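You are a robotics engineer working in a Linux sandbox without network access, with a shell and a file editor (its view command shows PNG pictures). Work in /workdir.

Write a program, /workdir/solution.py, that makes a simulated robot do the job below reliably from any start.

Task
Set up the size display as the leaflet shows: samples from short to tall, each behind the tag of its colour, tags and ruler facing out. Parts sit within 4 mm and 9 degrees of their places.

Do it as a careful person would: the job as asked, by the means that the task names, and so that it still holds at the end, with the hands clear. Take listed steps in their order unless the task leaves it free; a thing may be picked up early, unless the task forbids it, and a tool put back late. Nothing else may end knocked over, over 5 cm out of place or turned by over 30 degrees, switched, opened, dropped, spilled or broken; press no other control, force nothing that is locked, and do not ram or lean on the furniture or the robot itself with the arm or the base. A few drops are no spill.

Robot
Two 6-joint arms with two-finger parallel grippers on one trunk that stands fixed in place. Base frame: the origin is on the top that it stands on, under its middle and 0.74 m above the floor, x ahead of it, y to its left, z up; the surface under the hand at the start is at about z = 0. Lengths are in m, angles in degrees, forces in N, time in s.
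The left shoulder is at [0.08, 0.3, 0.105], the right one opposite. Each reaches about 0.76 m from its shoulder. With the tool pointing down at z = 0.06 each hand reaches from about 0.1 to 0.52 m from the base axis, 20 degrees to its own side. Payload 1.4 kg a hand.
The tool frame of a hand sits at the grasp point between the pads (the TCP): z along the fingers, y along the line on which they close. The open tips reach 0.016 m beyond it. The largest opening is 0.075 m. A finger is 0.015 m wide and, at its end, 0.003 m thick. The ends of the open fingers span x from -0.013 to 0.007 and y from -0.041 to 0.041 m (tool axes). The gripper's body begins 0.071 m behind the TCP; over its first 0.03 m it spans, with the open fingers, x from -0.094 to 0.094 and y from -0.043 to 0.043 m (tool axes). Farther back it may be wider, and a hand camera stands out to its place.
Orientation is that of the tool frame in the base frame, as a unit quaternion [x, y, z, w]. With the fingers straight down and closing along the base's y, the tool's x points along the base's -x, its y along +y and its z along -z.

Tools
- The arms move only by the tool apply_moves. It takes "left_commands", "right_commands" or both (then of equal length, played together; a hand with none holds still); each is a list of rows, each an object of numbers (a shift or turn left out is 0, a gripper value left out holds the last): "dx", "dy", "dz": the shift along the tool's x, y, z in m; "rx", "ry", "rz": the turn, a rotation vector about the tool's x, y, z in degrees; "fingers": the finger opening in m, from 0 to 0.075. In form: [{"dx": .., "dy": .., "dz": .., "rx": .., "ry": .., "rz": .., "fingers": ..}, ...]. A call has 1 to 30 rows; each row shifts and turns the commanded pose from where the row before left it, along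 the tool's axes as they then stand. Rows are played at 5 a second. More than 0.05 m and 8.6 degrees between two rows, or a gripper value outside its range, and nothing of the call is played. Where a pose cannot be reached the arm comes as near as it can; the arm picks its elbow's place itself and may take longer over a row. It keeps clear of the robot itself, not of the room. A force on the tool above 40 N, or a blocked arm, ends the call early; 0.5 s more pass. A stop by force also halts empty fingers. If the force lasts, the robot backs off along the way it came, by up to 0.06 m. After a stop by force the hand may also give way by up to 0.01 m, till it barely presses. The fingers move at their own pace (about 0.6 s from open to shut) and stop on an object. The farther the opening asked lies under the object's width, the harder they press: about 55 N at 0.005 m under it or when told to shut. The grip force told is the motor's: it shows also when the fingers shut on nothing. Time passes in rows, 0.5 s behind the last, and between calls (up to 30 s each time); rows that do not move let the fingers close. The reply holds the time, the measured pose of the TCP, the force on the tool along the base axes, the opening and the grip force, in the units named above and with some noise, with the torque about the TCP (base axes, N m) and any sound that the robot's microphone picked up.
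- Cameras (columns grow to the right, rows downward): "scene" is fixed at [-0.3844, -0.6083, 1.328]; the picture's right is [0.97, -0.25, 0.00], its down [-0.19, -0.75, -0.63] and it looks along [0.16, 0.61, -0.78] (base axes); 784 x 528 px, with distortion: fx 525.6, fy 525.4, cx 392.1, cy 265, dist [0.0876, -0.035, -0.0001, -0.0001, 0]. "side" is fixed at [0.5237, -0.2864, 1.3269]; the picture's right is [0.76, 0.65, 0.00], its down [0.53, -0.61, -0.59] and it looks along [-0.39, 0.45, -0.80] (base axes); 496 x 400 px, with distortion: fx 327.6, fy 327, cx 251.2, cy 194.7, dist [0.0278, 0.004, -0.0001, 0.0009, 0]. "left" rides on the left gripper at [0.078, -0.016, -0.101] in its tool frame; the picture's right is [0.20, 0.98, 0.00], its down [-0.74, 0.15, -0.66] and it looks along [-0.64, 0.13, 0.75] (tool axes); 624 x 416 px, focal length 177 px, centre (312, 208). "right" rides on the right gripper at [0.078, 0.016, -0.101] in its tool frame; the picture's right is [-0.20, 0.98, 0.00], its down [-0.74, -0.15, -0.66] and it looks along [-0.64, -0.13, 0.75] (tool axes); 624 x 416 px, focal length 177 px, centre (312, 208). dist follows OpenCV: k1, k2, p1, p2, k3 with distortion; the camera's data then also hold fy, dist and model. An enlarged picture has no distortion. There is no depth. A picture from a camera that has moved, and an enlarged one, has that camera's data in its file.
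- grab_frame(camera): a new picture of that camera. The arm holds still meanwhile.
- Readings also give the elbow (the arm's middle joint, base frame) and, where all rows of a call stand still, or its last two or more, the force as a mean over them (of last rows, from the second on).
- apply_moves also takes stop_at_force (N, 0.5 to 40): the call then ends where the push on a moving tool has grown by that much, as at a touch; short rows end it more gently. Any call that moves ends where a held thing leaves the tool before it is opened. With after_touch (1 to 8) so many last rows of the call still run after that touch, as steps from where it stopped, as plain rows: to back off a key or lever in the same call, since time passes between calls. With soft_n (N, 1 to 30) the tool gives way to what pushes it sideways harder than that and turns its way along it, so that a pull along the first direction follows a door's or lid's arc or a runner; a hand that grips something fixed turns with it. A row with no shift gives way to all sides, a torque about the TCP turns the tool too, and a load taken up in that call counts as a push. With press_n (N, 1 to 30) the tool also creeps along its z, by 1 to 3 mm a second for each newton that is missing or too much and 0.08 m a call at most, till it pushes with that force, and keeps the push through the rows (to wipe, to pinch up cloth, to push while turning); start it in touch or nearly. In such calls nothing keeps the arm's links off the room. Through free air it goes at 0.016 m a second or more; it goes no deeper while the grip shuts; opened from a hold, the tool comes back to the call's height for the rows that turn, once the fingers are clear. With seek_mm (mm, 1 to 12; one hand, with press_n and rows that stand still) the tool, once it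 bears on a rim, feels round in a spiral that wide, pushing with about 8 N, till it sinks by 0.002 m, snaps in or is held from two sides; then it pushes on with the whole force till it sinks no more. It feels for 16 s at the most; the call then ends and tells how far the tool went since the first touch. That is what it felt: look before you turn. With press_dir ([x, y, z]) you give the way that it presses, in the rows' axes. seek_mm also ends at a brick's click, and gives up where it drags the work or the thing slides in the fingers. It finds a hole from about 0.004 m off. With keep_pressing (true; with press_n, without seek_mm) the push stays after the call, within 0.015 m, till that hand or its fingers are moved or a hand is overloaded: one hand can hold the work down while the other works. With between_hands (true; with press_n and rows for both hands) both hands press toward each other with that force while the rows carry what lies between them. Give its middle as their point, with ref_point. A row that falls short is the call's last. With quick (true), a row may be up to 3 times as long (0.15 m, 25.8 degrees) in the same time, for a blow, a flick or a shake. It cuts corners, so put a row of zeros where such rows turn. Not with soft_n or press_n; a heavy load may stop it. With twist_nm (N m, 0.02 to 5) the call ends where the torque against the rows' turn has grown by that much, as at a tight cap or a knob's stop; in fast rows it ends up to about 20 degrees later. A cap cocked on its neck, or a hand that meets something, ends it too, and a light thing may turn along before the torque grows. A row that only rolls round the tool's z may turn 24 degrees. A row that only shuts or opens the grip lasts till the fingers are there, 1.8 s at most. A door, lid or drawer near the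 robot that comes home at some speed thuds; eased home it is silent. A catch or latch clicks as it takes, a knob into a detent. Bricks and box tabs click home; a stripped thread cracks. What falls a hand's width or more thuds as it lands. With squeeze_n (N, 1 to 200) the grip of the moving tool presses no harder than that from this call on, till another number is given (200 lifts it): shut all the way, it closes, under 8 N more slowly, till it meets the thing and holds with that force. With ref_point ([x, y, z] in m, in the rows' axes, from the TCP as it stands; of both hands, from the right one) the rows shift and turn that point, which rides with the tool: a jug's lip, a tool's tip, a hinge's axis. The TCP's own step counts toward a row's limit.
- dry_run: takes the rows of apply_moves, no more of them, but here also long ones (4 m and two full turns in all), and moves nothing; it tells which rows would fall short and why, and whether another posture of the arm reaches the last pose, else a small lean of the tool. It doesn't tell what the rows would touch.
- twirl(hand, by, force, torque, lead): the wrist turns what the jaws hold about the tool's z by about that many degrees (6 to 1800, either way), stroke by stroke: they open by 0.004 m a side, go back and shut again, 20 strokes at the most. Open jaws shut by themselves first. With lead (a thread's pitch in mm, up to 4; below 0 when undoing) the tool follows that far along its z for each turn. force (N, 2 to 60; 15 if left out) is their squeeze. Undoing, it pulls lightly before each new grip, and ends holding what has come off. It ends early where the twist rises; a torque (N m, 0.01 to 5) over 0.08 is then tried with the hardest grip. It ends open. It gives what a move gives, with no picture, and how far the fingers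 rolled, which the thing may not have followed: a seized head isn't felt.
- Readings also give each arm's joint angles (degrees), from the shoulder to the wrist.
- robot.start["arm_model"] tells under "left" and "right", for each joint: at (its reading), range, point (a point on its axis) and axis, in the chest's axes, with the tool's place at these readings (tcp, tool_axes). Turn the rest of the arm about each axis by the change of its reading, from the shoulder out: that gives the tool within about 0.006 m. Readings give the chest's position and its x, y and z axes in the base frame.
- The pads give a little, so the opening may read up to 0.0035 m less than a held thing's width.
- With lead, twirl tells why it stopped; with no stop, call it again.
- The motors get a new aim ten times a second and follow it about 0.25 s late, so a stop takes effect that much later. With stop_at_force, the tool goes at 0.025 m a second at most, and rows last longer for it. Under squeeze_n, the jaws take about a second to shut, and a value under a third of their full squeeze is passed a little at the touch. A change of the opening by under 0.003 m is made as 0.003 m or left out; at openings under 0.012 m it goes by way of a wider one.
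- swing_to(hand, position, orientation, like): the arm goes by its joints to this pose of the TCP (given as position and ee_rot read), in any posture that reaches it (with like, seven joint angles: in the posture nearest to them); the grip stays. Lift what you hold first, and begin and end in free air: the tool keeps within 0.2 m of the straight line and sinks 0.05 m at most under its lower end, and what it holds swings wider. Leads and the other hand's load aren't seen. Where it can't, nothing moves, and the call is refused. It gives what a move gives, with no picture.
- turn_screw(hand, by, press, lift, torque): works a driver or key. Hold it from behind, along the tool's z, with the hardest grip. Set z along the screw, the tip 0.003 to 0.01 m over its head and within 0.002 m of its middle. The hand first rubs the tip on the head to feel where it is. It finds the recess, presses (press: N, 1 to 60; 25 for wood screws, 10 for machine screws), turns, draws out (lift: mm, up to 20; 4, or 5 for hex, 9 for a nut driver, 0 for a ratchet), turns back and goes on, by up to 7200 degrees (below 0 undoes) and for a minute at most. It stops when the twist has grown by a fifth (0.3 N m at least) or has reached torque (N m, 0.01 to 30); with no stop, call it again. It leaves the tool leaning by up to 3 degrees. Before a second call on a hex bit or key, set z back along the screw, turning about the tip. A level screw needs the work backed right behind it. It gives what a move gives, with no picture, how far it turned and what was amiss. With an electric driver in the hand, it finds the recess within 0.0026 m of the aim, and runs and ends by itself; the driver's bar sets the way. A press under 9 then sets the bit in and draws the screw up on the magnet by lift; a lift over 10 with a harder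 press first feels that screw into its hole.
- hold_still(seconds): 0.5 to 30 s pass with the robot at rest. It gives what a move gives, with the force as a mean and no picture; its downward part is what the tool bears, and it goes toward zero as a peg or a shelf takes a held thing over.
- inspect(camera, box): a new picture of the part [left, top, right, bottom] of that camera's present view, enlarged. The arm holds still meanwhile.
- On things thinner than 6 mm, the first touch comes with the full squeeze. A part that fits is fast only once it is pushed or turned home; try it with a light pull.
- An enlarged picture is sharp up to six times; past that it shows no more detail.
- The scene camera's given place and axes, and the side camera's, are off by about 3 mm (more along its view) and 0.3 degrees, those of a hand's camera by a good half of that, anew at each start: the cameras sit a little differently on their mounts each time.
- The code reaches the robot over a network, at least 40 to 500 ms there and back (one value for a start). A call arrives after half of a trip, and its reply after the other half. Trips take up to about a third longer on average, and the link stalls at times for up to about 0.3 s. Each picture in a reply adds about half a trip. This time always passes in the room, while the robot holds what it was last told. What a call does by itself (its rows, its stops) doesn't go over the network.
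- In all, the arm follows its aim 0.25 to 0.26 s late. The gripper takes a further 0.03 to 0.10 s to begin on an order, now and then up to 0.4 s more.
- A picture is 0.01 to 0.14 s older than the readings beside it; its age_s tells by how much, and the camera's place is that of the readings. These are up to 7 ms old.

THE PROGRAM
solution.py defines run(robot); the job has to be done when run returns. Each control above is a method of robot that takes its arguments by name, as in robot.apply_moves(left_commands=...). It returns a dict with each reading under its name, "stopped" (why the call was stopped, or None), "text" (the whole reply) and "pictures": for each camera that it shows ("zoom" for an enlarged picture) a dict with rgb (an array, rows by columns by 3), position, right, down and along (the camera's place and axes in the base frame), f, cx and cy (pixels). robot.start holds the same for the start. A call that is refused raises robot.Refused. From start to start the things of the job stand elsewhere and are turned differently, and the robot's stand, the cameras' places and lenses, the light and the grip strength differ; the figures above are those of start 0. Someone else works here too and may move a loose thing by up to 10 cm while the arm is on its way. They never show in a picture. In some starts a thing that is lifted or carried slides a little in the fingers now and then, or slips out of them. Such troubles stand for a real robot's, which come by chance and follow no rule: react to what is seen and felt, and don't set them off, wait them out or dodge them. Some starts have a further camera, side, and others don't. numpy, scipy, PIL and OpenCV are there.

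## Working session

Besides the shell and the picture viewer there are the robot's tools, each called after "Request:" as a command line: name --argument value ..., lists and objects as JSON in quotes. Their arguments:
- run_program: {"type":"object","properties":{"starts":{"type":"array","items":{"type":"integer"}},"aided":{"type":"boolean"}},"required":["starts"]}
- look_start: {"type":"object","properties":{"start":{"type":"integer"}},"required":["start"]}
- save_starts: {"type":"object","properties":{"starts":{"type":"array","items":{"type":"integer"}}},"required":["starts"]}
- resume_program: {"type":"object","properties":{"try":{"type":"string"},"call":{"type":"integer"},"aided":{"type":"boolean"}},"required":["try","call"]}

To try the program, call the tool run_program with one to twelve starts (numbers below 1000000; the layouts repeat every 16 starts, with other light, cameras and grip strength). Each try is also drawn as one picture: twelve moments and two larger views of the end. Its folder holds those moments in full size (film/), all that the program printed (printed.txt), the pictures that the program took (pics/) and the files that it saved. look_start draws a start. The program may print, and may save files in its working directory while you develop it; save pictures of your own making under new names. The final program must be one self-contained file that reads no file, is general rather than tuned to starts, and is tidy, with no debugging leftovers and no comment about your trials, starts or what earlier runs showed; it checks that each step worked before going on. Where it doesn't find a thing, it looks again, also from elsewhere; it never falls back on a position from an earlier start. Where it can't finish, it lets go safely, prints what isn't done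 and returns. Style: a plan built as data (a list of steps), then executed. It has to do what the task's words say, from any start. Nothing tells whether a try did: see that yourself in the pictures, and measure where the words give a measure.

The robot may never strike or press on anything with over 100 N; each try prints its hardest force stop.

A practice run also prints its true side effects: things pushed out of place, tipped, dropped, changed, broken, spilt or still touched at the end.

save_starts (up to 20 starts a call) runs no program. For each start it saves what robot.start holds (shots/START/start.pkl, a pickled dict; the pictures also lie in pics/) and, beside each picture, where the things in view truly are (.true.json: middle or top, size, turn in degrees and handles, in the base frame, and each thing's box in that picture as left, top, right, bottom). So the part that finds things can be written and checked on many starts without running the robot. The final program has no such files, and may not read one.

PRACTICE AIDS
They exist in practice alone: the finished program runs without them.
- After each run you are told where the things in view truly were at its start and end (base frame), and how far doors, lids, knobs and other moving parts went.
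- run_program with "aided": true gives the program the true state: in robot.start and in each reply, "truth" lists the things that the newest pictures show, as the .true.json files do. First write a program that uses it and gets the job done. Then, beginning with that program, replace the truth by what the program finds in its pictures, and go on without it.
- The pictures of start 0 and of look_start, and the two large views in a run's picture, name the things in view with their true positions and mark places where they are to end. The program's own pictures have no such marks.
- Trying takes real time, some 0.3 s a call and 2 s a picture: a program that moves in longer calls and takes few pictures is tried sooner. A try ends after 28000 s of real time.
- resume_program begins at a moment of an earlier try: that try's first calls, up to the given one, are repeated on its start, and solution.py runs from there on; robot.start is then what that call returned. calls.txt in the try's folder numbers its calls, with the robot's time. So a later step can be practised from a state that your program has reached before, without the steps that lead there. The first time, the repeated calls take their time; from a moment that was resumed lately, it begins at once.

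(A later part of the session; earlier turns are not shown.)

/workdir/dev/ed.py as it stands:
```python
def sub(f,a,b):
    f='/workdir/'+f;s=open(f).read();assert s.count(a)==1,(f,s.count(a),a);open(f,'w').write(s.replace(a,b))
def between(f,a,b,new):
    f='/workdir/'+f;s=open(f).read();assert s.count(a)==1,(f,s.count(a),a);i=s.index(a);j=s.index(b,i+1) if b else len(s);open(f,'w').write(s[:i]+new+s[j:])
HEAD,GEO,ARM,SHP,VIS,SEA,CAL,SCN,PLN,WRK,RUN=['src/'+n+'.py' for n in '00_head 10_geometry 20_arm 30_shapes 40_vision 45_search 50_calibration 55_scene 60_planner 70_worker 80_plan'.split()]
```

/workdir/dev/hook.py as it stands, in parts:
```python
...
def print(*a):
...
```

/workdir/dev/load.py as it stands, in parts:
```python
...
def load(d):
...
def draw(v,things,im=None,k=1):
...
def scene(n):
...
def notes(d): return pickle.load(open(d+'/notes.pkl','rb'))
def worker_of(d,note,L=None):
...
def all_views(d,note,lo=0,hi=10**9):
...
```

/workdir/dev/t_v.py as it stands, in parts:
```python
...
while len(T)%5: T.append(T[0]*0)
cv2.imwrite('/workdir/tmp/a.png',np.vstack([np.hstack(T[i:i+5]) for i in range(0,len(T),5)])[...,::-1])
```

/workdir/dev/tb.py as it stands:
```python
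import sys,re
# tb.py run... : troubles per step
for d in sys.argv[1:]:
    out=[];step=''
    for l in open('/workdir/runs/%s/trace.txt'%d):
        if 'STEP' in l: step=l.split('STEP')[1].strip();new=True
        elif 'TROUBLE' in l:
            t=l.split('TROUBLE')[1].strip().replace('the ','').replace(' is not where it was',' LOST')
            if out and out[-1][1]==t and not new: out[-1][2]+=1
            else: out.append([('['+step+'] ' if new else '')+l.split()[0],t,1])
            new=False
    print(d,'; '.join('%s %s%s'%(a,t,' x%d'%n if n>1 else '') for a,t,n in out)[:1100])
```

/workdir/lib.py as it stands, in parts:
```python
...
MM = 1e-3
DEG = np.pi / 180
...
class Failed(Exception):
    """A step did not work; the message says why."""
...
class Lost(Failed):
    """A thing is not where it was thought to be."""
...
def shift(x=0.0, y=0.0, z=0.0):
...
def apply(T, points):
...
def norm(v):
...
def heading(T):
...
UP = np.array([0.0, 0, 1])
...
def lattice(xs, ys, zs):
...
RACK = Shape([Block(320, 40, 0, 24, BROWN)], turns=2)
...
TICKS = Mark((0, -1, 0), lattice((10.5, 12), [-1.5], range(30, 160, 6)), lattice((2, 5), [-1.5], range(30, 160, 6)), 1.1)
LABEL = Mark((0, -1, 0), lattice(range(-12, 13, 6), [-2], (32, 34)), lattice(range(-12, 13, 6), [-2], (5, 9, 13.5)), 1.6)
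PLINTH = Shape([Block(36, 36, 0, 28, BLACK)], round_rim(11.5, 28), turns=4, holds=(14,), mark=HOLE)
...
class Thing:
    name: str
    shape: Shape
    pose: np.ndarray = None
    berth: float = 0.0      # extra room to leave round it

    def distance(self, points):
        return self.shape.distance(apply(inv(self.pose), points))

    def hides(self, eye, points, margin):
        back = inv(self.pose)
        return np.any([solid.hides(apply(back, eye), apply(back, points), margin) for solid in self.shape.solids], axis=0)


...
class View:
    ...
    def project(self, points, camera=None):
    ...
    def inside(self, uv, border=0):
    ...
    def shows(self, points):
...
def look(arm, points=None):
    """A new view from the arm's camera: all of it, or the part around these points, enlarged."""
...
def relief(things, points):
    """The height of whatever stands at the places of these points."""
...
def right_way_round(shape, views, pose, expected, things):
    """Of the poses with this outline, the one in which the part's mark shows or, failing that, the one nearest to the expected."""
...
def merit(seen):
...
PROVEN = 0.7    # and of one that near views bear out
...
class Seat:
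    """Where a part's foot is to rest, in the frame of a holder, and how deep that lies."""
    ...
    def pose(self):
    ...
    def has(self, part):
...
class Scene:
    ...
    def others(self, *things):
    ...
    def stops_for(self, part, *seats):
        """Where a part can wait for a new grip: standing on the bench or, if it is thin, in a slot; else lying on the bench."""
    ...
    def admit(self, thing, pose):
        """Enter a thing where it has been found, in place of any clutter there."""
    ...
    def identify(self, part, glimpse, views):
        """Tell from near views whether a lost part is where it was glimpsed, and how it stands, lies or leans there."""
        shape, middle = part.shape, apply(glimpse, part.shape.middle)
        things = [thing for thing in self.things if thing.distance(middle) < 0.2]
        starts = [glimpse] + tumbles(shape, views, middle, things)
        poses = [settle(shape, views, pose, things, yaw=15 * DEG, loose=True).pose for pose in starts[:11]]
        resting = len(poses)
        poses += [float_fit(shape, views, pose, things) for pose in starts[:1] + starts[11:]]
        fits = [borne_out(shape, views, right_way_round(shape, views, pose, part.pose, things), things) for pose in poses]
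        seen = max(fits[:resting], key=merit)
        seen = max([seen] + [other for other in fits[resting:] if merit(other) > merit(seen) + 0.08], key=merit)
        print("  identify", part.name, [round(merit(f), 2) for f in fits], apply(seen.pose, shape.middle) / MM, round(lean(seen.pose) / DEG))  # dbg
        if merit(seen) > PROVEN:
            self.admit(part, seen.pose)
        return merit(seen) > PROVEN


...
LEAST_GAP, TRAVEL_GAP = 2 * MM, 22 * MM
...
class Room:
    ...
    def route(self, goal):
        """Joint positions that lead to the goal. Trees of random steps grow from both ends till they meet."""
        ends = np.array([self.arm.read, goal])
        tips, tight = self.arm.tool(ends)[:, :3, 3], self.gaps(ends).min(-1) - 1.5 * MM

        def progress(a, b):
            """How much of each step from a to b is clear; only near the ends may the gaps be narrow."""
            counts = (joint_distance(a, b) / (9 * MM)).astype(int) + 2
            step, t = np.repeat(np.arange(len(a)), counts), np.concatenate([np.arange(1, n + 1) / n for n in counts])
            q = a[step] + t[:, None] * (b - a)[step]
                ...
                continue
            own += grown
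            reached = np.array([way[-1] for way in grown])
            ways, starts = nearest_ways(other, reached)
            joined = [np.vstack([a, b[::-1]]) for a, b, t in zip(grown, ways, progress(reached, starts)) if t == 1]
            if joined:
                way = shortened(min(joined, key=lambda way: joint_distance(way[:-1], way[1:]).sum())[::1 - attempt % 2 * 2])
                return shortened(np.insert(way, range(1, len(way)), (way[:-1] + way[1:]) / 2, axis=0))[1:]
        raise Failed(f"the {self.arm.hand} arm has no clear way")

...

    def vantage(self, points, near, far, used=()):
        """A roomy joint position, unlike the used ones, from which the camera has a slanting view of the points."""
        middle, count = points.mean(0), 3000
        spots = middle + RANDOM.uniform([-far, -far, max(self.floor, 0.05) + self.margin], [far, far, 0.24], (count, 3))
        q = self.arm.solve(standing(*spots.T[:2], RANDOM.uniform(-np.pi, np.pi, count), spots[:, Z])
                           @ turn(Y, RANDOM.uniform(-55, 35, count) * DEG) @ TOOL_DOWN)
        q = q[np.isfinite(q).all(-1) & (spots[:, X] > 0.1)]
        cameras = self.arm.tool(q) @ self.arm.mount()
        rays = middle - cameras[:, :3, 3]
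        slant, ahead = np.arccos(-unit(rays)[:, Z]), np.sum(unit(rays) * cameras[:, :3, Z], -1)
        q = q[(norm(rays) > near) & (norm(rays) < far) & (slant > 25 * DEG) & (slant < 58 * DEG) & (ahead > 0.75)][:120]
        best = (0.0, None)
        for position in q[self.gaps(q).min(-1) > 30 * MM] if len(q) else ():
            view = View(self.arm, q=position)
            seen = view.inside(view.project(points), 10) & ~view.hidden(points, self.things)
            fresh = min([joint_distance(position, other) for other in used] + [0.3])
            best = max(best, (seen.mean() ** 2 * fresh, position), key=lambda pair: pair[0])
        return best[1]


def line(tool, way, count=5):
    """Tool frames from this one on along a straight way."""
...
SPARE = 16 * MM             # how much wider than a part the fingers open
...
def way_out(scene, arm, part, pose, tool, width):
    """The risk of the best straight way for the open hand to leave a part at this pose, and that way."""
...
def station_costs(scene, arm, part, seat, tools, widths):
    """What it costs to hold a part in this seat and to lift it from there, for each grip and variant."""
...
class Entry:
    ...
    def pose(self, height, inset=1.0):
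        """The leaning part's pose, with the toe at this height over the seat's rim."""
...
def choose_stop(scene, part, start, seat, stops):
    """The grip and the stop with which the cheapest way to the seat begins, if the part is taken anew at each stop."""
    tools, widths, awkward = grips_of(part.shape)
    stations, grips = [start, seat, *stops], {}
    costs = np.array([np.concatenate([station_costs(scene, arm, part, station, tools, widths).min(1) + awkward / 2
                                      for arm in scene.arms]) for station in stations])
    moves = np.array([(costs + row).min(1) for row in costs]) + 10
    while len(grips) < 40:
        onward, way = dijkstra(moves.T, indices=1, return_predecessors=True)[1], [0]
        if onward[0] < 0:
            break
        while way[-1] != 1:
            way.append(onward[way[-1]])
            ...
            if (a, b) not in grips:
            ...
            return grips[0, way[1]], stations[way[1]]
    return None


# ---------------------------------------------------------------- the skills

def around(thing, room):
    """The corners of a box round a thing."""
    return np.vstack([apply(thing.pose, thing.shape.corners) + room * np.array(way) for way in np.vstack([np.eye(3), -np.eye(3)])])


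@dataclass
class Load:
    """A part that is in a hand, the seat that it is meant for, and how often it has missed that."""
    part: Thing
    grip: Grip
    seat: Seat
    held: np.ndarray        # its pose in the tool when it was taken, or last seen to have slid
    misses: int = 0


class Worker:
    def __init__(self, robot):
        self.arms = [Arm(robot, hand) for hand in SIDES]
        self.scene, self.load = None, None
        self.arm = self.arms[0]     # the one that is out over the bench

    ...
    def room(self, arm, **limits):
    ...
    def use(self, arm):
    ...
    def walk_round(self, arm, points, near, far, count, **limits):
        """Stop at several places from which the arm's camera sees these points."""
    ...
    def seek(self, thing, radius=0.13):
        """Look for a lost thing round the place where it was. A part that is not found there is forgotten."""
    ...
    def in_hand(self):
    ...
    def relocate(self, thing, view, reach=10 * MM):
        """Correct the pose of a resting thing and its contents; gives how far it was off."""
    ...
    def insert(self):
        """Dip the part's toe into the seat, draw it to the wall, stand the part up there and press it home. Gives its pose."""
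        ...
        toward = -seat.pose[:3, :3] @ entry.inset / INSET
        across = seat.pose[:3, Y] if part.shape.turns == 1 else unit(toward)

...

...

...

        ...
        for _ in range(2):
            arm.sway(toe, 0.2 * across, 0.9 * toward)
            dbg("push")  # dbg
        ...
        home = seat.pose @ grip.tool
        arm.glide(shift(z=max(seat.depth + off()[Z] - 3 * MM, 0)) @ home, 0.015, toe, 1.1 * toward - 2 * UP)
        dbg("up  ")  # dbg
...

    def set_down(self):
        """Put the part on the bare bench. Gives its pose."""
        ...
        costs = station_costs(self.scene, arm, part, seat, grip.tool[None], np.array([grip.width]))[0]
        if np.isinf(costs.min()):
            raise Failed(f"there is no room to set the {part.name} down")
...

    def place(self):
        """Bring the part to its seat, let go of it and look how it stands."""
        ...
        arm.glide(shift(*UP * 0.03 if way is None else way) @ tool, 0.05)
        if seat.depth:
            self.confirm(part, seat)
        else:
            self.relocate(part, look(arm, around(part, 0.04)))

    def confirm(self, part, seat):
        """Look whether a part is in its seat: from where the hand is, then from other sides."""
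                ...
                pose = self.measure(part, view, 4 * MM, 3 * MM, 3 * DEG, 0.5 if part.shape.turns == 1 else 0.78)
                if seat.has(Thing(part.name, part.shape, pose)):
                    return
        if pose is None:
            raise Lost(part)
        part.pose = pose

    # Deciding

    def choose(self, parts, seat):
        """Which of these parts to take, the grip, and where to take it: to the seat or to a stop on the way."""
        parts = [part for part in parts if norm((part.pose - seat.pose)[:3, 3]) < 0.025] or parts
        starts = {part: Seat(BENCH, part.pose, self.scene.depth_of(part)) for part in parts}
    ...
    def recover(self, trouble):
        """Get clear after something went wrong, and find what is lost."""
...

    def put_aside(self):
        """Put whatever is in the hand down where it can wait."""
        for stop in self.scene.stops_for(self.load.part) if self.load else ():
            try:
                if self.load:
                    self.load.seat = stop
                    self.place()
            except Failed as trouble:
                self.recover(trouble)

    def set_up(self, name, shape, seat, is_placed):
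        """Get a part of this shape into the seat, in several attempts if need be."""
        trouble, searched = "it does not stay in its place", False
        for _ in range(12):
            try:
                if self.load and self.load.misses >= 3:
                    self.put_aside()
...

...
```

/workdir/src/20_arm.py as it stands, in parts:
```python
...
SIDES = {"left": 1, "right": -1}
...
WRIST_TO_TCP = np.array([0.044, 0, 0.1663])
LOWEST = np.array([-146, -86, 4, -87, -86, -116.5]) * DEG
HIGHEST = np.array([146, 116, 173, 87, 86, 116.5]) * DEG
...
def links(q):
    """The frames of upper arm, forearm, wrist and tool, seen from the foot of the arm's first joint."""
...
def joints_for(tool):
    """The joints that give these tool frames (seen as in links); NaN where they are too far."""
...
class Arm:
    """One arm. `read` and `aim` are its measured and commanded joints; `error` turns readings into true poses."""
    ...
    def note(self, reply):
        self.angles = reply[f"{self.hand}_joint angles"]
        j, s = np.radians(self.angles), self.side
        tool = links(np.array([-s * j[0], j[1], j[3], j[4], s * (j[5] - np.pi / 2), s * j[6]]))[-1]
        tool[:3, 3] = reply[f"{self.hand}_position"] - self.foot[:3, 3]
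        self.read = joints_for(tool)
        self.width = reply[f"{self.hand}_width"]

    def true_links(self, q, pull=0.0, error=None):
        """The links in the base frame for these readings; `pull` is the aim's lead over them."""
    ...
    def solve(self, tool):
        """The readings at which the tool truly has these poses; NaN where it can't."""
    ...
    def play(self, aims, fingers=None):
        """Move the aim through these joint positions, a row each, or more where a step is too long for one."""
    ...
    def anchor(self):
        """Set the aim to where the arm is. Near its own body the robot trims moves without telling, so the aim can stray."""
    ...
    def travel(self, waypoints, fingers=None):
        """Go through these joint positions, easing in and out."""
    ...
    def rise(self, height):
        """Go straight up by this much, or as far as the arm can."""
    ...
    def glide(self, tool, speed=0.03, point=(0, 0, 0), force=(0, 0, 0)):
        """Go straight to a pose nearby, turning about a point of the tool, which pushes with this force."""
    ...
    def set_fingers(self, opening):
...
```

```bash
cd /workdir/dev; export OMP_NUM_THREADS=1; cp -r ../src ../tmp/src_ctx9; cat > e2.py <<'EOF'
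from ed import *
# A
sub(ARM,'LOWEST = np.array([-146, -86, 4, -87, -86, -116.5]) * DEG','LOWEST = np.array([-146, -86, 27, -87, -86, -116.5]) * DEG     # the elbow keeps well short of the straight arm')
between(ARM,'        j, s = np.radians(self.angles), self.side\n','        self.width = reply','''        j, s = np.radians(self.angles), self.side
        coarse = np.array([-s * j[0], j[1], j[3], j[4], s * (j[5] - np.pi / 2), s * j[6]])
        tool = links(coarse)[-1]
        tool[:3, 3] = reply[f"{self.hand}_position"] - self.foot[:3, 3]
        fine = joints_for(tool)
        self.read = fine if np.abs(fine - coarse).max() < 1 * DEG else coarse
''')
# B
sub(PLN,'"""Joint positions that lead to the goal. Trees','"""Joint positions that lead to the goal, or None. Trees')
between(PLN,'''        raise Failed(f"the {self.arm.hand} arm has no clear way")''','    def vantage','''        return None

    def climb(self):
        """Go straight up out of a narrow place, as far as nothing is in the way; tells whether that was of use."""
        path = self.arm.solve(line(self.arm.tool(self.arm.read), UP * 0.08, 17))
        path = path[np.isfinite(path.cumsum(0)).all(-1)]
        gaps = self.gaps(path).min(-1) if len(path) else np.zeros(1)
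        clear = np.cumprod(gaps > min(gaps[0], 0) - LEAST_GAP)
        stop = np.argmax(np.minimum(gaps, TRAVEL_GAP) * clear)
        self.arm.rise(stop * 5 * MM)
        return stop > 0

    def go(self, goal):
        if np.isnan(goal).any():
            raise Failed(f"the {self.arm.hand} arm cannot reach")
        self.arm.anchor()
        for _ in range(4):
            with suppress(Barred):
                if (way := self.route(goal)) is not None:
                    return self.arm.travel(way)
                if not self.climb():
                    break
        raise Failed(f"the {self.arm.hand} arm has no clear way")

''')
# C
between(WRK,'    def set_down(self):','        if np.isinf(costs.min()):','''    def costs_at(self, stop):
        """What it costs to put the part in the hand down there, for each variant. The fingertips may touch the top."""
        part, grip, lifted = self.load.part, self.load.grip, Seat(stop.holder, shift(z=4 * MM) @ stop.local, stop.depth)
        return station_costs(self.scene, grip.arm, part, lifted, grip.tool[None], np.array([grip.width]))[0]

    def set_down(self):
        """Put the part on the bare bench. Gives its pose."""
        part, grip, seat, arm = self.load.part, self.load.grip, self.load.seat, self.arm
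        costs = self.costs_at(seat)
''')
between(WRK,'    def put_aside(self):','    def set_up(','''    def put_aside(self):
        """Put whatever is in the hand down where it can wait or, as a last resort, on what is right under it."""
        stops = self.scene.stops_for(self.load.part) if self.load else ()
        for stop in itertools.islice((stop for stop in stops if self.load and np.isfinite(self.costs_at(stop).min())), 12):
            try:
                self.load.seat = stop
                self.place()
            except Failed as trouble:
                self.recover(trouble)
        for part in self.in_hand():
            skin = apply(part.pose, part.shape.skin)
            self.arm.glide(shift(z=(relief(self.scene.things, skin) - skin[:, Z]).max()) @ self.arm.tool(self.arm.read), 0.015)
            self.let_go(self.in_hand()[0].pose)
            self.seek(part)

''')
between(WRK,'    def place(self):','        if seat.depth:\n            self.confirm','''    def let_go(self, pose):
        """Leave the part in the hand at this pose, and draw back."""
        part, grip, arm = self.load.part, self.load.grip, self.arm
        arm.play([arm.read, arm.read])
        arm.set_fingers(grip.width + SPARE)
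        part.pose, self.load = pose, None
        tool = arm.tool(arm.read)
        way = way_out(self.scene, arm, part, pose, shift(z=2 * MM) @ tool, grip.width)[1]
        self.scene.things.append(part)
        arm.glide(shift(*UP * 0.03 if way is None else way) @ tool, 0.05)

    def place(self):
        """Bring the part to its seat, let go of it and look how it stands."""
        part, seat = self.load.part, self.load.seat
        self.let_go(self.insert() if seat.depth else self.set_down())
''')
sub(WRK,'self.relocate(part, look(arm, around(part, 0.04)))\n\n    def confirm','self.relocate(part, look(self.arm, around(part, 0.04)))\n\n    def confirm')
# D
sub(WRK,'''        across = seat.pose[:3, Y] if''','''        firm = toward * (0.3 if seat.holder.shape is RACK else 1)     # the rack slides easily
        across = seat.pose[:3, Y] if''')
sub(WRK,'0.2 * across, 0.9 * toward)','0.2 * across, 0.9 * firm)')
sub(WRK,'1.1 * toward - 2 * UP','1.1 * firm - 2 * UP')
# E
sub(SHP,'lattice(range(-12, 13, 6), [-2], (32, 34))','lattice(range(-12, 13, 6), [-2], (19, 22, 32, 34))')
sub(SHP,'''    berth: float = 0.0      # extra room to leave round it
''','''    berth: float = 0.0      # extra room to leave round it
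    fallen: bool = False    # if so, it may not be the way round that it is taken for
''')
sub(SCN,'''        if merit(seen) > PROVEN:
            self.admit(part, seen.pose)
''','''        if merit(seen) > PROVEN:
            self.admit(part, seen.pose)
            part.fallen = True
''')
between(WRK,'''                if seat.has(Thing(part.name, part.shape, pose)):''','    # Deciding','''                if seat.has(Thing(part.name, part.shape, pose)):
                    break
        else:
            if pose is None:
                raise Lost(part)
            part.pose = pose
        if part.fallen and part.shape.turns == 1:
            views = [look(self.arm, around(part, 0.01)) for _ in self.walk_round(self.arm, points, 0.15, 0.25, 5)]
            part.pose = right_way_round(part.shape, views, part.pose, part.pose, self.scene.others(part))

''')
EOF
PYTHONPATH=. python3 e2.py; cd ..; python3 build.py dev/hook.py; cd dev; cat > t_130.py <<'EOF'
from load import *
import time
d='/workdir/runs/025_start130';N=notes(d);n=[x for x in N if x['call']==827][0];w=worker_of(d,n)
R=w.room(w.arm);path=w.arm.solve(line(w.arm.tool(w.arm.read),UP*.08,17));print(R.gaps(path[np.isfinite(path).all(-1)]).min(-1)/MM)
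st=w.scene.stops_for(w.load.part);print(len(st),sum(np.isfinite(w.costs_at(s).min()) for s in st))
d='/workdir/runs/025_start141';N=notes(d);n=[x for x in N if x['call']==924][0];w=worker_of(d,n)
print(w.costs_at(w.load.seat))
st=w.scene.stops_for(w.load.part);print(len(st),sum(np.isfinite(w.costs_at(s).min()) for s in st))
EOF
python3 t_130.py
```

```text
2223 lines
[ 1.105  1.098  1.091  1.085  1.078  1.071 -0.041 -2.17  -2.249 -2.256  0.17   5.17 ]
98 31
[0.523]
126 37
```

```bash
cd /workdir/dev; export OMP_NUM_THREADS=1; PYTHONPATH=. python3 - <<'EOF'
from ed import *
sub(PLN,'min(gaps[0], 0) - LEAST_GAP)','min(gaps[0], 0) - 2 * LEAST_GAP)')
EOF
cd ..; python3 build.py dev/hook.py; cd dev; python3 - <<'EOF'
from load import *
import glob
# how far do fine and coarse joint readings differ, and how straight did the elbow get
m=[];e=[]
for d in glob.glob('/workdir/runs/025_*'):
    L=pickle.load(open(d+'/log.pkl','rb'))
    class R: start=L[0][2]
    for h in SIDES:
        a=Arm(R,h)
        for n,kw,r in L:
            if h+'_position' in r:
                a.note(r);j=np.radians(a.angles);s=a.side;c=np.array([-s*j[0],j[1],j[3],j[4],s*(j[5]-np.pi/2),s*j[6]]);m.append(np.abs(a.read-c).max()/DEG);e.append(j[3]/DEG)
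m=np.array(m);e=np.array(e);print(np.percentile(m,[50,90,99,100]),(m==0).sum(),np.sort(e)[:12],np.percentile(e,[.1,1,5]))
for lo,hi in((20,30),(30,40),(40,60),(60,180)): k=(e>lo)&(e<=hi);print(lo,k.sum(),m[k].max() if k.any() else '')
EOF
```

```text
2223 lines
[0.083 0.156 0.243 0.644] 3 [17.3 18.4 18.5 18.7 18.7 20.3 24.5 25.3 27.3 27.7 27.9 28. ] [26.574 43.137 65.2  ]
20 13 0.5312998577635997
30 37 0.47730477490472256
40 206 0.4115813640010914
60 7377 0.3947366083921226
```

Request:
run_program --starts '[142,143,146,147,149,150,157]' --aided false

```text
start 142: the program ran to its end; ended at 1586 s after 1142 calls; force stops 0; side effects: none; picture: runs/026_start142/film.png
truly, at the start (base frame, m): display board middle [0.36, 0.296, 0.014], turned -85.0 degrees; short ruler middle [0.235, 0.406, 0.087], turned -86.0 degrees; plinth middle [0.14, 0.408, 0.014], turned -23.0 degrees; key light middle [0.156, 0.222, 0.027], turned 148.0 degrees; size tag middle [0.249, 0.197, 0.032], turned -86.0 degrees; plinth middle [0.26, 0.631, 0.014], turned -115.0 degrees; pill capsule middle [0.183, 0.026, 0.034], turned -115.0 degrees; size tag middle [0.237, 0.356, 0.032], turned -86.0 degrees; plinth middle [0.321, 0.57, 0.014], turned -180.0 degrees; match case middle [0.474, 0.367, 0.042], turned 48.0 degrees; size tag middle [0.253, 0.145, 0.032], turned -86.0 degrees; plinth middle [0.365, 0.506, 0.014], turned 174.0 degrees; monocular middle [0.196, 0.075, 0.05], turned 116.0 degrees; size tag middle [0.241, 0.303, 0.032], turned -86.0 degrees; plinth middle [0.54, 0.607, 0.014], turned 46.0 degrees; penlight middle [0.412, 0.033, 0.066], turned -86.0 degrees
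truly, at the end (base frame, m): display board middle [0.36, 0.296, 0.014], turned -85.0 degrees; short ruler middle [0.371, 0.433, 0.09], turned -85.0 degrees; plinth middle [0.391, 0.172, 0.034], turned -85.0 degrees; key light middle [0.374, 0.383, 0.057], turned -115.0 degrees; size tag middle [0.313, 0.377, 0.036], turned -85.0 degrees; plinth middle [0.373, 0.383, 0.034], turned 5.0 degrees; pill capsule middle [0.376, 0.329, 0.064], turned -93.0 degrees; size tag middle [0.317, 0.325, 0.036], turned -85.0 degrees; plinth middle [0.377, 0.329, 0.034], turned -175.0 degrees; match case middle [0.381, 0.278, 0.072], turned -36.0 degrees; size tag middle [0.323, 0.271, 0.036], turned -85.0 degrees; plinth middle [0.382, 0.277, 0.034], turned 5.0 degrees; monocular middle [0.386, 0.224, 0.08], turned 168.0 degrees; size tag middle [0.327, 0.219, 0.036], turned -85.0 degrees; plinth middle [0.386, 0.224, 0.034], turned -85.0 degrees; penlight middle [0.391, 0.172, 0.091], turned -124.0 degrees
troubles 7

start 143: the program ran to its end; ended at 1337 s after 849 calls; force stops 0; side effects: none; picture: runs/026_start143/film.png
truly, at the start (base frame, m): display board middle [0.43, 0.299, 0.014], turned -83.0 degrees; short ruler middle [0.256, 0.497, 0.087], turned -89.0 degrees; plinth middle [0.181, 0.582, 0.014], turned 13.0 degrees; key light middle [0.492, 0.042, 0.027], turned -46.0 degrees; size tag middle [0.257, 0.288, 0.032], turned -89.0 degrees; plinth middle [0.319, 0.351, 0.014], turned -179.0 degrees; pill capsule middle [0.396, -0.057, 0.034], turned 125.0 degrees; size tag middle [0.255, 0.447, 0.032], turned -89.0 degrees; plinth middle [0.344, 0.57, 0.014], turned -113.0 degrees; match case middle [0.149, 0.125, 0.042],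 turned 35.0 degrees; size tag middle [0.258, 0.235, 0.032], turned -89.0 degrees; plinth middle [0.258, 0.58, 0.014], turned 87.0 degrees; monocular middle [0.317, 0.216, 0.05], turned 174.0 degrees; size tag middle [0.256, 0.394, 0.032], turned -89.0 degrees; plinth middle [0.13, 0.425, 0.014], turned 93.0 degrees; penlight middle [0.352, 0.069, 0.066], turned -97.0 degrees
truly, at the end (base frame, m): display board middle [0.43, 0.299, 0.014], turned -83.0 degrees; short ruler middle [0.434, 0.435, 0.091], turned -83.0 degrees; plinth middle [0.439, 0.385, 0.034], turned 97.0 degrees; key light middle [0.439, 0.385, 0.057], turned 79.0 degrees; size tag middle [0.38, 0.378, 0.036], turned -84.0 degrees; plinth middle [0.452, 0.28, 0.034], turned 97.0 degrees; pill capsule middle [0.445, 0.332, 0.064], turned 177.0 degrees; size tag middle [0.386, 0.325, 0.036], turned -84.0 degrees; plinth middle [0.446, 0.332, 0.034], turned 97.0 degrees; match case middle [0.452, 0.279, 0.072], turned 26.0 degrees; size tag middle [0.393, 0.273, 0.036], turned -83.0 degrees; plinth middle [0.465, 0.174, 0.034], turned 7.0 degrees; monocular middle [0.458, 0.227, 0.08], turned 120.0 degrees; size tag middle [0.399, 0.221, 0.036], turned -83.0 degrees; plinth middle [0.458, 0.227, 0.034], turned 7.0 degrees; penlight middle [0.464, 0.174, 0.091], turned -90.0 degrees
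troubles 0

start 146: the program ran to its end; ended at 1664 s after 949 calls; force stops 0; side effects: none; picture: runs/026_start146/film.png
truly, at the start (base frame, m): display board middle [0.374, 0.176, 0.014], turned 87.0 degrees; short ruler middle [0.257, 0.329, 0.087], turned -88.0 degrees; plinth middle [0.152, 0.174, 0.014], turned 48.0 degrees; key light middle [0.477, 0.031, 0.027], turned -130.0 degrees; size tag middle [0.263, 0.12, 0.032], turned -88.0 degrees; plinth middle [0.329, 0.488, 0.014], turned 97.0 degrees; pill capsule middle [0.178, 0.064, 0.034], turned 22.0 degrees; size tag middle [0.256, 0.279, 0.032], turned -88.0 degrees; plinth middle [0.418, 0.46, 0.014], turned 125.0 degrees; match case middle [0.197, -0.068, 0.042], turned 7.0 degrees; size tag middle [0.265, 0.068, 0.032], turned -88.0 degrees; plinth middle [0.238, 0.405, 0.014], turned -54.0 degrees; monocular middle [0.503, -0.108, 0.05], turned -122.0 degrees; size tag middle [0.258, 0.226, 0.032], turned -88.0 degrees; plinth middle [0.569, 0.477, 0.014], turned -90.0 degrees; penlight middle [0.355, -0.045, 0.066], turned -90.0 degrees
truly, at the end (base frame, m): display board middle [0.374, 0.176, 0.014], turned 87.0 degrees; short ruler middle [0.348, 0.042, 0.091], turned 87.0 degrees; plinth middle [0.357, 0.251, 0.034], turned 87.0 degrees; key light middle [0.35, 0.093, 0.057], turned -178.0 degrees; size tag middle [0.41, 0.089, 0.036], turned 87.0 degrees; plinth middle [0.35, 0.092, 0.034], turned 87.0 degrees; pill capsule middle [0.352, 0.145, 0.064], turned -41.0 degrees; size tag middle [0.413, 0.142, 0.036], turned 87.0 degrees; plinth middle [0.352, 0.145, 0.034], turned 87.0 degrees; match case middle [0.355, 0.198, 0.072], turned 155.0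 degrees; size tag middle [0.415, 0.195, 0.036], turned 87.0 degrees; plinth middle [0.355, 0.198, 0.034], turned -93.0 degrees; monocular middle [0.357, 0.251, 0.08], turned -66.0 degrees; size tag middle [0.418, 0.248, 0.036], turned 87.0 degrees; plinth middle [0.36, 0.304, 0.034], turned -3.0 degrees; penlight middle [0.359, 0.304, 0.091], turned -48.0 degrees
troubles 1

start 147: the program ran to its end; ended at 2315 s after 1535 calls; force stops 0; side effects: none; picture: runs/026_start147/film.png
truly, at the start (base frame, m): display board middle [0.342, 0.284, 0.014], turned 83.0 degrees; short ruler middle [0.153, 0.359, 0.087], turned -85.0 degrees; plinth middle [-0.022, 0.228, 0.014], turned -86.0 degrees; key light middle [0.223, -0.098, 0.027], turned -168.0 degrees; size tag middle [0.168, 0.15, 0.032], turned -85.0 degrees; plinth middle [0.447, 0.491, 0.014], turned 22.0 degrees; pill capsule middle [0.23, 0.178, 0.034], turned -25.0 degrees; size tag middle [0.155, 0.309, 0.032], turned -85.0 degrees; plinth middle [0.049, 0.455, 0.014], turned -159.0 degrees; match case middle [0.235, 0.111, 0.042], turned -3.0 degrees; size tag middle [0.173, 0.097, 0.032], turned -85.0 degrees; plinth middle [0.134, 0.511, 0.014], turned -149.0 degrees; monocular middle [0.112, -0.054, 0.05], turned -123.0 degrees; size tag middle [0.16, 0.256, 0.032], turned -85.0 degrees; plinth middle [0.312, 0.488, 0.014], turned -6.0 degrees; penlight middle [0.251, 0.018, 0.066], turned -90.0 degrees
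truly, at the end (base frame, m): display board middle [0.342, 0.284, 0.014], turned 83.0 degrees; short ruler middle [0.306, 0.152, 0.091], turned 83.0 degrees; plinth middle [0.331, 0.36, 0.034], turned 83.0 degrees; key light middle [0.313, 0.203, 0.057], turned -85.0 degrees; size tag middle [0.372, 0.195, 0.036], turned 83.0 degrees; plinth middle [0.337, 0.412, 0.034], turned 83.0 degrees; pill capsule middle [0.318, 0.255, 0.064], turned -33.0 degrees; size tag middle [0.378, 0.247, 0.036], turned 83.0 degrees; plinth middle [0.324, 0.308, 0.034], turned -7.0 degrees; match case middle [0.325, 0.308, 0.072], turned -70.0 degrees; size tag middle [0.165, 0.154, 0.032], turned -85.0 degrees; plinth middle [0.313, 0.203, 0.034], turned 83.0 degrees; monocular middle [0.331, 0.36, 0.08], turned 79.0 degrees; size tag middle [0.384, 0.299, 0.04], turned 84.0 degrees; plinth middle [0.318, 0.255, 0.034], turned -7.0 degrees; penlight middle [0.337, 0.411, 0.091], turned 38.0 degrees
Not done: match case's tag, as it is out of reach.
Not done: monocular's tag, as it is out of reach.
troubles 13

start 149: the program ran to its end; ended at 1543 s after 939 calls; force stops 0; side effects: none; picture: runs/026_start149/film.png
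truly, at the start (base frame, m): display board middle [0.33, 0.04, 0.014], turned -83.0 degrees; short ruler middle [0.207, 0.165, 0.087], turned -90.0 degrees; key light middle [0.157, -0.172, 0.027], turned -156.0 degrees; size tag middle [0.205, -0.044, 0.032], turned -90.0 degrees; plinth middle [0.114, 0.141, 0.014], turned 172.0 degrees; pill capsule middle [0.454, -0.284, 0.034], turned 127.0 degrees; size tag middle [0.205, 0.115, 0.032], turned -90.0 degrees; plinth middle [0.349, 0.26, 0.014], turned -37.0 degrees; match case middle [0.087, -0.04, 0.042], turned 68.0 degrees; size tag middle [0.205, -0.097, 0.032], turned -90.0 degrees; plinth middle [0.42, 0.285, 0.014], turned 80.0 degrees; monocular middle [0.116, -0.112, 0.05], turned -30.0 degrees; size tag middle [0.205, 0.062, 0.032], turned -90.0 degrees; plinth middle [0.338, 0.366, 0.014], turned 39.0 degrees; penlight middle [0.305, -0.195, 0.066], turned -90.0 degrees; size tag middle [0.205, 0.009, 0.032], turned -90.0 degrees
truly, at the end (base frame, m): display board middle [0.33, 0.04, 0.014], turned -83.0 degrees; short ruler middle [0.334, 0.176, 0.091], turned -83.0 degrees; plinth middle [0.364, -0.084, 0.034], turned -173.0 degrees; key light middle [0.339, 0.126, 0.057], turned 136.0 degrees; size tag middle [0.28, 0.12, 0.036], turned -84.0 degrees; plinth middle [0.359, -0.031, 0.034], turned 97.0 degrees; pill capsule middle [0.346, 0.073, 0.064], turned -107.0 degrees; size tag middle [0.287, 0.067, 0.036], turned -84.0 degrees; plinth middle [0.346, 0.074, 0.034], turned -83.0 degrees; match case middle [0.351, 0.022, 0.072], turned -15.0 degrees; size tag middle [0.292, 0.014, 0.036], turned -83.0 degrees; plinth middle [0.351, 0.022, 0.034], turned -83.0 degrees; monocular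 middle [0.358, -0.032, 0.08], turned 37.0 degrees; size tag middle [0.298, -0.038, 0.036], turned -83.0 degrees; plinth middle [0.339, 0.126, 0.034], turned 97.0 degrees; penlight middle [0.364, -0.085, 0.091], turned -38.0 degrees
troubles 0

start 150: the program ran to its end; ended at 3721 s after 2851 calls; force stops 0; side effects: none; picture: runs/026_start150/film.png
truly, at the start (base frame, m): display board middle [0.44, 0.294, 0.014], turned -99.0 degrees; short ruler middle [0.312, 0.39, 0.087], turned -88.0 degrees; plinth middle [0.275, 0.694, 0.014], turned -135.0 degrees; key light middle [0.305, -0.073, 0.027], turned 106.0 degrees; size tag middle [0.316, 0.181, 0.032], turned -88.0 degrees; plinth middle [0.088, 0.453, 0.014], turned 157.0 degrees; pill capsule middle [0.486, -0.031, 0.034], turned 30.0 degrees; size tag middle [0.311, 0.34, 0.032], turned -88.0 degrees; plinth middle [0.373, 0.53, 0.014], turned 1.0 degrees; match case middle [0.229, 0.161, 0.042], turned 37.0 degrees; size tag middle [0.317, 0.128, 0.032], turned -88.0 degrees; plinth middle [0.559, 0.563, 0.014], turned -91.0 degrees; monocular middle [0.095, 0.084, 0.05], turned 61.0 degrees; size tag middle [0.313, 0.287, 0.032], turned -88.0 degrees; plinth middle [0.349, 0.605, 0.014], turned -159.0 degrees; penlight middle [0.34, 0.054, 0.066], turned -87.0 degrees
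truly, at the end (base frame, m): display board middle [0.44, 0.294, 0.014], turned -99.0 degrees; short ruler middle [0.48, 0.424, 0.091], turned -99.0 degrees; key light middle [0.472, 0.376, 0.057], turned -144.0 degrees; size tag middle [0.413, 0.384, 0.036], turned -100.0 degrees; plinth middle [0.463, 0.322, 0.034], turned -9.0 degrees; pill capsule middle [0.463, 0.322, 0.064], turned 140.0 degrees; size tag middle [0.405, 0.331, 0.036], turned -99.0 degrees; plinth middle [0.472, 0.375, 0.034], turned -9.0 degrees; match case middle [0.455, 0.271, 0.072], turned 87.0 degrees; size tag middle [0.397, 0.279, 0.036], turned -99.0 degrees; plinth middle [0.456, 0.271, 0.034], turned -9.0 degrees; monocular middle [0.095, 0.084, 0.05], turned 61.0 degrees; size tag middle [0.389, 0.228, 0.036], turned -100.0 degrees; plinth middle [0.349, 0.605, 0.014], turned -159.0 degrees; penlight middle [0.34, 0.054, 0.066], turned -87.0 degrees; size tag middle [0.38, 0.175, 0.036], turned -99.0 degrees
Not done: plinth 4, as it was not found.
Not done: plinth 5, as it was not found.
Not done: monocular, as plinth 4 is not in place.
Not done: penlight, as plinth 5 is not in place.
troubles 20

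start 157: the program ran to its end; ended at 1684 s after 1038 calls; force stops 0; side effects: none; picture: runs/026_start157/film.png
truly, at the start (base frame, m): display board middle [0.411, 0.255, 0.014], turned -92.0 degrees; short ruler middle [0.257, 0.415, 0.087], turned -90.0 degrees; plinth middle [0.387, 0.541, 0.014], turned 50.0 degrees; key light middle [0.272, -0.066, 0.027], turned -146.0 degrees; size tag middle [0.255, 0.206, 0.032], turned -90.0 degrees; plinth middle [0.4, 0.458, 0.014], turned 146.0 degrees; pill capsule middle [0.315, 0.295, 0.034], turned 74.0 degrees; size tag middle [0.255, 0.365, 0.032], turned -90.0 degrees; plinth middle [0.186, 0.394, 0.014], turned -20.0 degrees; match case middle [0.191, 0.177, 0.042], turned 142.0 degrees; size tag middle [0.255, 0.153, 0.032], turned -90.0 degrees; plinth middle [0.333, 0.628, 0.014], turned 71.0 degrees; monocular middle [0.28, 0.087, 0.05], turned 76.0 degrees; size tag middle [0.255, 0.312, 0.032], turned -90.0 degrees; plinth middle [0.212, 0.507, 0.014], turned 20.0 degrees; penlight middle [0.355, 0.055, 0.066], turned -90.0 degrees
truly, at the end (base frame, m): display board middle [0.411, 0.255, 0.014], turned -92.0 degrees; short ruler middle [0.434, 0.39, 0.091], turned -92.0 degrees; plinth middle [0.432, 0.286, 0.034], turned -2.0 degrees; key light middle [0.432, 0.339, 0.057], turned 2.0 degrees; size tag middle [0.373, 0.342, 0.036], turned -92.0 degrees; plinth middle [0.429, 0.18, 0.034], turned -2.0 degrees; pill capsule middle [0.432, 0.286, 0.064], turned -2.0 degrees; size tag middle [0.371, 0.288, 0.036], turned -92.0 degrees; plinth middle [0.426, 0.127, 0.034], turned -92.0 degrees; match case middle [0.43, 0.234, 0.072], turned -39.0 degrees;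 size tag middle [0.37, 0.235, 0.036], turned -92.0 degrees; plinth middle [0.433, 0.34, 0.034], turned -2.0 degrees; monocular middle [0.428, 0.18, 0.08], turned 119.0 degrees; size tag middle [0.368, 0.182, 0.036], turned -92.0 degrees; plinth middle [0.43, 0.234, 0.034], turned -92.0 degrees; penlight middle [0.426, 0.127, 0.091], turned -107.0 degrees
troubles 3
```

```bash
cd /workdir/dev; python3 tb.py 026_start142 026_start146 026_start147 026_start150 026_start157 | cut -c1-1100
```

```text
026_start142 [monocular's tag] 849 monocular's tag did not go in x3; 924 monocular's tag missed its seat x4
026_start146 [plinth 1] 259 plinth LOST
026_start147 [match case's tag] 836 left hand did not get to its place x12; [monocular's tag] 1217 monocular's tag LOST
026_start150 [plinth 2] 282 plinth LOST; [ruler] 1211 ruler missed its seat; 1230 left hand did not get to its place x2; 1278 ruler missed its seat; [key light's tag] 1472 tag rack LOST; [pill capsule's tag] 1563 pill capsule's tag did not go in x3; 1627 pill capsule's tag missed its seat; 1654 pill capsule's tag did not go in x2; 1727 tag rack LOST x4; 1883 pill capsule's tag did not go in x4
026_start157 [monocular] 597 monocular missed its seat x3
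```

```bash
cd /workdir/runs; grep -v "^[0-9]*      " 026_start150/trace.txt | grep -E "glimpses|identify|STEP|TROUBLE|take|again" | cut -c1-250 | head -60
```

```text
162    glimpses [(0.59, [304.0, -71.0, 27.0])]
162    glimpses [(0.84, [487.0, -36.0, 34.0])]
162    glimpses [(0.91, [234.0, 162.0, 42.0]), (0.3, [242.0, -158.0, 42.0]), (0.24, [298.0, -155.0, 42.0]), (0.23, [238.0, 828.0, 42.0]), (0.14, [293.0, -229.0, 41.0])]
162    glimpses [(0.72, [98.0, 88.0, 50.0]), (0.05, [363.0, 172.0, 49.0]), (0.04, [418.0, 117.0, 50.0]), (0.02, [446.0, 108.0, 50.0]), (0.0, [595.0, 105.0, 50.0])]
162    glimpses [(0.61, [343.0, 53.0, 66.0]), (0.26, [489.0, -251.0, 61.0]), (0.23, [492.0, -167.0, 61.0]), (0.15, [358.0, 870.0, 61.0]), (0.04, [360.0, 86.0, 61.0])]
162    glimpses [(0.82, [574.0, 556.0, 14.0]), (0.66, [387.0, 528.0, 14.0]), (0.56, [100.0, 458.0, 14.0]), (0.2, [307.0, 557.0, 14.0]), (0.19, [-58.0, 459.0, 14.0]), (0.13, [-54.0, 646.0, 14.0]), (0.12, [-51.0, 561.0, 14.0]), (0.11, [-52.0, 366.0, 14
194    glimpses [(0.53, [306.0, -70.0, 27.0])]
194    glimpses [(0.8, [489.0, -33.0, 34.0])]
194    glimpses [(0.88, [234.0, 163.0, 42.0]), (0.31, [244.0, -167.0, 41.0]), (0.21, [298.0, -157.0, 42.0]), (0.17, [296.0, -227.0, 41.0]), (0.11, [230.0, 812.0, 42.0])]
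194    glimpses [(0.72, [99.0, 88.0, 50.0]), (0.15, [576.0, 114.0, 49.0]), (0.06, [593.0, 115.0, 49.0]), (0.04, [358.0, 176.0, 50.0]), (0.03, [405.0, 120.0, 50.0])]
194    glimpses [(0.64, [343.0, 55.0, 66.0]), (0.27, [491.0, -247.0, 61.0]), (0.21, [494.0, -187.0, 61.0]), (0.16, [480.0, -133.0, 61.0]), (0.11, [361.0, 874.0, 61.0])]
194    glimpses [(0.76, [572.0, 558.0, 14.0]), (0.63, [385.0, 529.0, 14.0]), (0.53, [98.0, 458.0, 14.0]), (0.19, [-58.0, 521.0, 14.0]), (0.12, [-56.0, 565.0, 14.0]), (0.12, [-56.0, 659.0, 14.0]), (0.1, [-51.0, 149.0, 14.0]), (0.09, [-51.0, 220.0, 14.
216    glimpses [(0.53, [306.0, -70.0, 27.0])]
216    glimpses [(0.68, [488.0, -33.0, 34.0])]
216    glimpses [(0.87, [234.0, 163.0, 42.0]), (0.3, [244.0, -167.0, 41.0]), (0.22, [300.0, -154.0, 42.0]), (0.17, [296.0, -226.0, 41.0]), (0.11, [230.0, 812.0, 42.0])]
216    glimpses [(0.72, [98.0, 88.0, 50.0]), (0.16, [577.0, 114.0, 50.0]), (0.11, [597.0, 113.0, 50.0]), (0.08, [541.0, 260.0, 50.0]), (0.02, [359.0, 176.0, 49.0])]
216    glimpses [(0.59, [343.0, 55.0, 66.0]), (0.28, [491.0, -247.0, 61.0]), (0.17, [481.0, -140.0, 61.0]), (0.12, [354.0, 871.0, 61.0]), (0.09, [358.0, 845.0, 61.0])]
216    glimpses [(0.77, [572.0, 559.0, 14.0]), (0.69, [385.0, 529.0, 14.0]), (0.55, [98.0, 458.0, 14.0]), (0.16, [-58.0, 523.0, 14.0]), (0.12, [-53.0, 567.0, 14.0]), (0.1, [-53.0, 341.0, 14.0]), (0.1, [-56.0, 659.0, 14.0]), (0.09, [-51.0, 459.0, 14.0
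236 STEP plinth 1
236   take plinth [385.2 529.3   0. ] left 1.59 16 36 True
276 STEP plinth 2
276   take plinth [ 97.6 457.8   0.1] left 1.84 16 36 True
282   TROUBLE the plinth is not where it was
298    glimpses [(0.84, [170.0, 439.0, 14.0]), (0.52, [173.0, 437.0, 17.0])]
311   identify plinth [0.89, 0.89, 0.88, 0.89, 0.88, 0.88, 0.88, 0.88, 0.89, 0.9, 0.89, 0.51, 0.52, 0.51, 0.29, 0.46, 0.33, 0.53, 0.23, 0.34, 0.56, 0.59] [169.2 438.9  14.5] 1
311   take plinth [169.2 438.6   0.5] left 1.69 8 36 True
351 STEP plinth 3
351   take plinth [571.8 559.    0.1] left 2.34 32 36 True
392 STEP plinth 4
552    glimpses [(0.24, [-56.0, 600.0, 17.0]), (0.23, [-56.0, 673.0, 18.0]), (0.15, [-60.0, 665.0, 14.0]), (0.11, [-55.0, 144.0, 20.0]), (0.09, [-52.0, 220.0, 18.0])]
552 STEP plinth 5
708    glimpses [(0.25, [-55.0, 675.0, 20.0]), (0.22, [-56.0, 131.0, 20.0]), (0.21, [-58.0, 615.0, 17.0]), (0.14, [-50.0, 133.0, 14.0]), (0.11, [-54.0, 206.0, 20.0])]
712 STEP plinth 4
871    glimpses [(0.23, [-53.0, 664.0, 19.0]), (0.2, [-58.0, 594.0, 20.0]), (0.15, [-58.0, 663.0, 14.0]), (0.14, [-53.0, 228.0, 20.0]), (0.13, [-56.0, 168.0, 19.0])]
881 STEP plinth 5
1040    glimpses [(0.25, [-56.0, 607.0, 20.0]), (0.24, [-57.0, 667.0, 18.0]), (0.18, [-51.0, 138.0, 18.0]), (0.1, [-53.0, 222.0, 19.0]), (0.09, [-58.0, 658.0, 14.0])]
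1044 STEP key light
1044   take key light [305.8 -69.6  -0.2] left 0.88 16 26 True
1089 STEP pill capsule
1089   take pill capsule [488.1 -33.5   0.1] left 0.96 32 24 True
1128 STEP match case
1128   take match case [233.8 162.7   0.1] left 0.84 16 29 True
1167 STEP ruler
1167   take ruler [319.8 390.9   3.4] left 1.93 32 3 True
1211   TROUBLE the ruler missed its seat
1230   TROUBLE the left hand did not get to its place
1248   TROUBLE the left hand did not get to its place
1278   TROUBLE the ruler missed its seat
1298    glimpses [(0.18, [330.0, 376.0, 26.0]), (0.15, [277.0, 402.0, 3.0])]
1313   identify ruler [0.19, 0.09, 0.03, 0.05, 0.05, 0.02, 0.18, 0.04, 0.06, 0.03, 0.07, 0.43, 0.19, 0.17, 0.21, 0.26, 0.03, 0.12, 0.08, 0.09, 0.09, 0.14] [317.4 376.1  28.1] 101
1319   identify ruler [0.19, 0.07, 0.08, 0.02, 0.06, 0.05, 0.06, 0.07, 0.1, 0.09, 0.09, 0.46, 0.17, 0.19, 0.41, 0.2, 0.09, 0.02, 0.13, 0.15, 0.13, 0.03] [318.1 376.5  29. ] 101
1333   identify ruler [0.28, 0.15, 0.26, 0.21, 0.2, 0.14, 0.2, 0.26, 0.21, 0.21, 0.26, 0.23, 0.18, 0.22, 0.26, 0.5, 0.27, 0.92, 0.21, 0.18, 0.14, 0.21] [258.2 389.8  17.6] 101
1333   take ruler [337.3 372.   32.6] left 4.43 72 28 False
1404   take ruler [316.1 391.7   2.5] left 5.28 16 3 True
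1467 STEP key light's tag
1467   take key light's tag [313.5 181.4  11.6] left 2.47 8 4 True
1472   TROUBLE the tag rack is not where it was
1486   again tag rack [0.46, 0.15, 0.46] 0.65 [-1.7  4.7  0.6 -0.1  0.  -0.8]
1490   again tag rack [0.45, 0.14, 0.45] 0.63 [-1.7  4.6  0.6 -0.1  0.  -0.7]
1495   again tag rack [0.43, 0.16, 0.42] 0.66 [-1.4  4.8  0.4 -0.  -0.  -0.8]
```

```bash
cd /workdir/dev; export OMP_NUM_THREADS=1; grep -E "leaflet|rack|tray" ../runs/026_start150/trace.txt | head -24 | cut -c1-150; cat > t_150.py <<'EOF'
from load import *
d='/workdir/runs/026_start150';N=notes(d)[0];w=worker_of(d,N)
for t in w.scene.things: print(t.name,(t.pose[:3,3]/MM).round(),round(heading(t.pose)/DEG))
V=all_views(d,N,0,236);p=np.array([.33,.64,.015]);T=[];h=.16
for v in V:
    uv=v.project(p)
    if not v.inside(uv,10) or not v.shows(p[None])[0]: continue
    s=h*v.f/norm(p-v.camera[:3,3]);k=150/s
    im=cv2.warpAffine(draw(v,[t for t in w.scene.things if t.name in('leaflet','tray','tag rack','rack')]),np.array([[k,0,150-k*uv[0]],[0,k,150-k*uv[1]]]),(300,300),flags=cv2.INTER_CUBIC);im=(255*(im/255)**.7).astype(np.uint8);cv2.putText(im,str(v.call),(3,15),0,.5,(255,0,255));T.append(im)
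print(len(T));T=T[::max(1,len(T)//10)][:10]
while len(T)%5: T.append(T[0]*0)
cv2.imwrite('/workdir/tmp/a.png',np.vstack([np.hstack(T[i:i+5]) for i in range(0,len(T),5)])[...,::-1])
EOF
python3 t_150.py
```

```text
162   leaflet [549.9 273.7] -91 0.68 338
162   leaflet [ 533.  -435.1] -91 0.66 356
162   leaflet [363.9 966.8] -92 0.62 338
162   rack [0.1 0.  0.  0.  0. ] 0.58 955 [ 1.2  6.   0.  -0.   0.   0.2]
162   rack [0.5 0.  0.2 0.3 0.3] 0.58 957 [-0. -0.  0. -0.  0. -0.]
162   rack [0.5 0.  0.2 0.3 0.3] 0.58 958 [ 0. -0.  0. -0.  0. -0.]
162   tray 0.76
194   leaflet [549.5 277.3] -91 0.66 330
194   leaflet [ 543.8 -433.3] -91 0.62 335
194   leaflet [369.4 974.5] -90 0.55 301
194   rack [0.1 0.  0.  0.  0. ] 0.62 864 [-1.   5.8 -0.5 -0.  -0.   0.4]
194   rack [0.5 0.1 0.2 0.4 0.3] 0.62 867 [-0.1 -0.  -0.2 -0.   0.   0. ]
194   rack [0.5 0.1 0.2 0.4 0.3] 0.62 871 [-0.  -0.  -0.1 -0.   0.   0. ]
194   tray 0.87
216   leaflet [549.3 277.9] -91 0.66 328
216   leaflet [ 539.  -431.6] -92 0.56 305
216   leaflet [370.5 975.8] -90 0.54 303
216   rack [0.1 0.  0.1 0.1 0.1] 0.67 842 [-0.7  5.5 -0.2 -0.  -0.1  0.5]
216   rack [0.5 0.1 0.2 0.4 0.3] 0.73 798 [-0.1  0.2 -0.1 -0.  -0.  -0.1]
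216   rack [0.6 0.1 0.2 0.4 0.3] 0.74 801 [-0.   0.  -0.1 -0.  -0.  -0. ]
216   tray 0.79
1172    see tag rack 1.0 6 [ 0.1 -0.  -0.  -0.  -0.  -0.6] 0
1173    see tag rack 1.0 6 [ 0.1 -0.  -0.   0.  -0.   0. ] 0
1254    see tag rack 0.86 55 [ 0.1  0.2 -0.2  0.1  0.1 -0.5] 0
board [447. 293.   0.] -100
leaflet [549. 278.  -0.] -91
leaflet [ 539. -432.   -0.] -92
leaflet [371. 976.   0.] -90
rack [321. 256.  -0.] -90
ruler [320. 391.   3.] -90
key light tag [321. 182.  12.] -90
pill capsule tag [320. 341.  11.] -90
match case tag [322. 129.  12.] -90
monocular tag [321. 288.  12.] -90
penlight tag [321. 235.  12.] -90
tray [344.  26.  -0.] 2
key light [306. -70.  -0.] 0
pill capsule [488. -33.   0.] 0
match case [234. 163.   0.] 0
monocular [98. 88.  0.] 0
penlight [343.  55.   5.] 0
plinth [572. 559.   0.] 87
plinth [385. 529.   0.] 0
plinth [ 98. 458.   0.] 65
10
```

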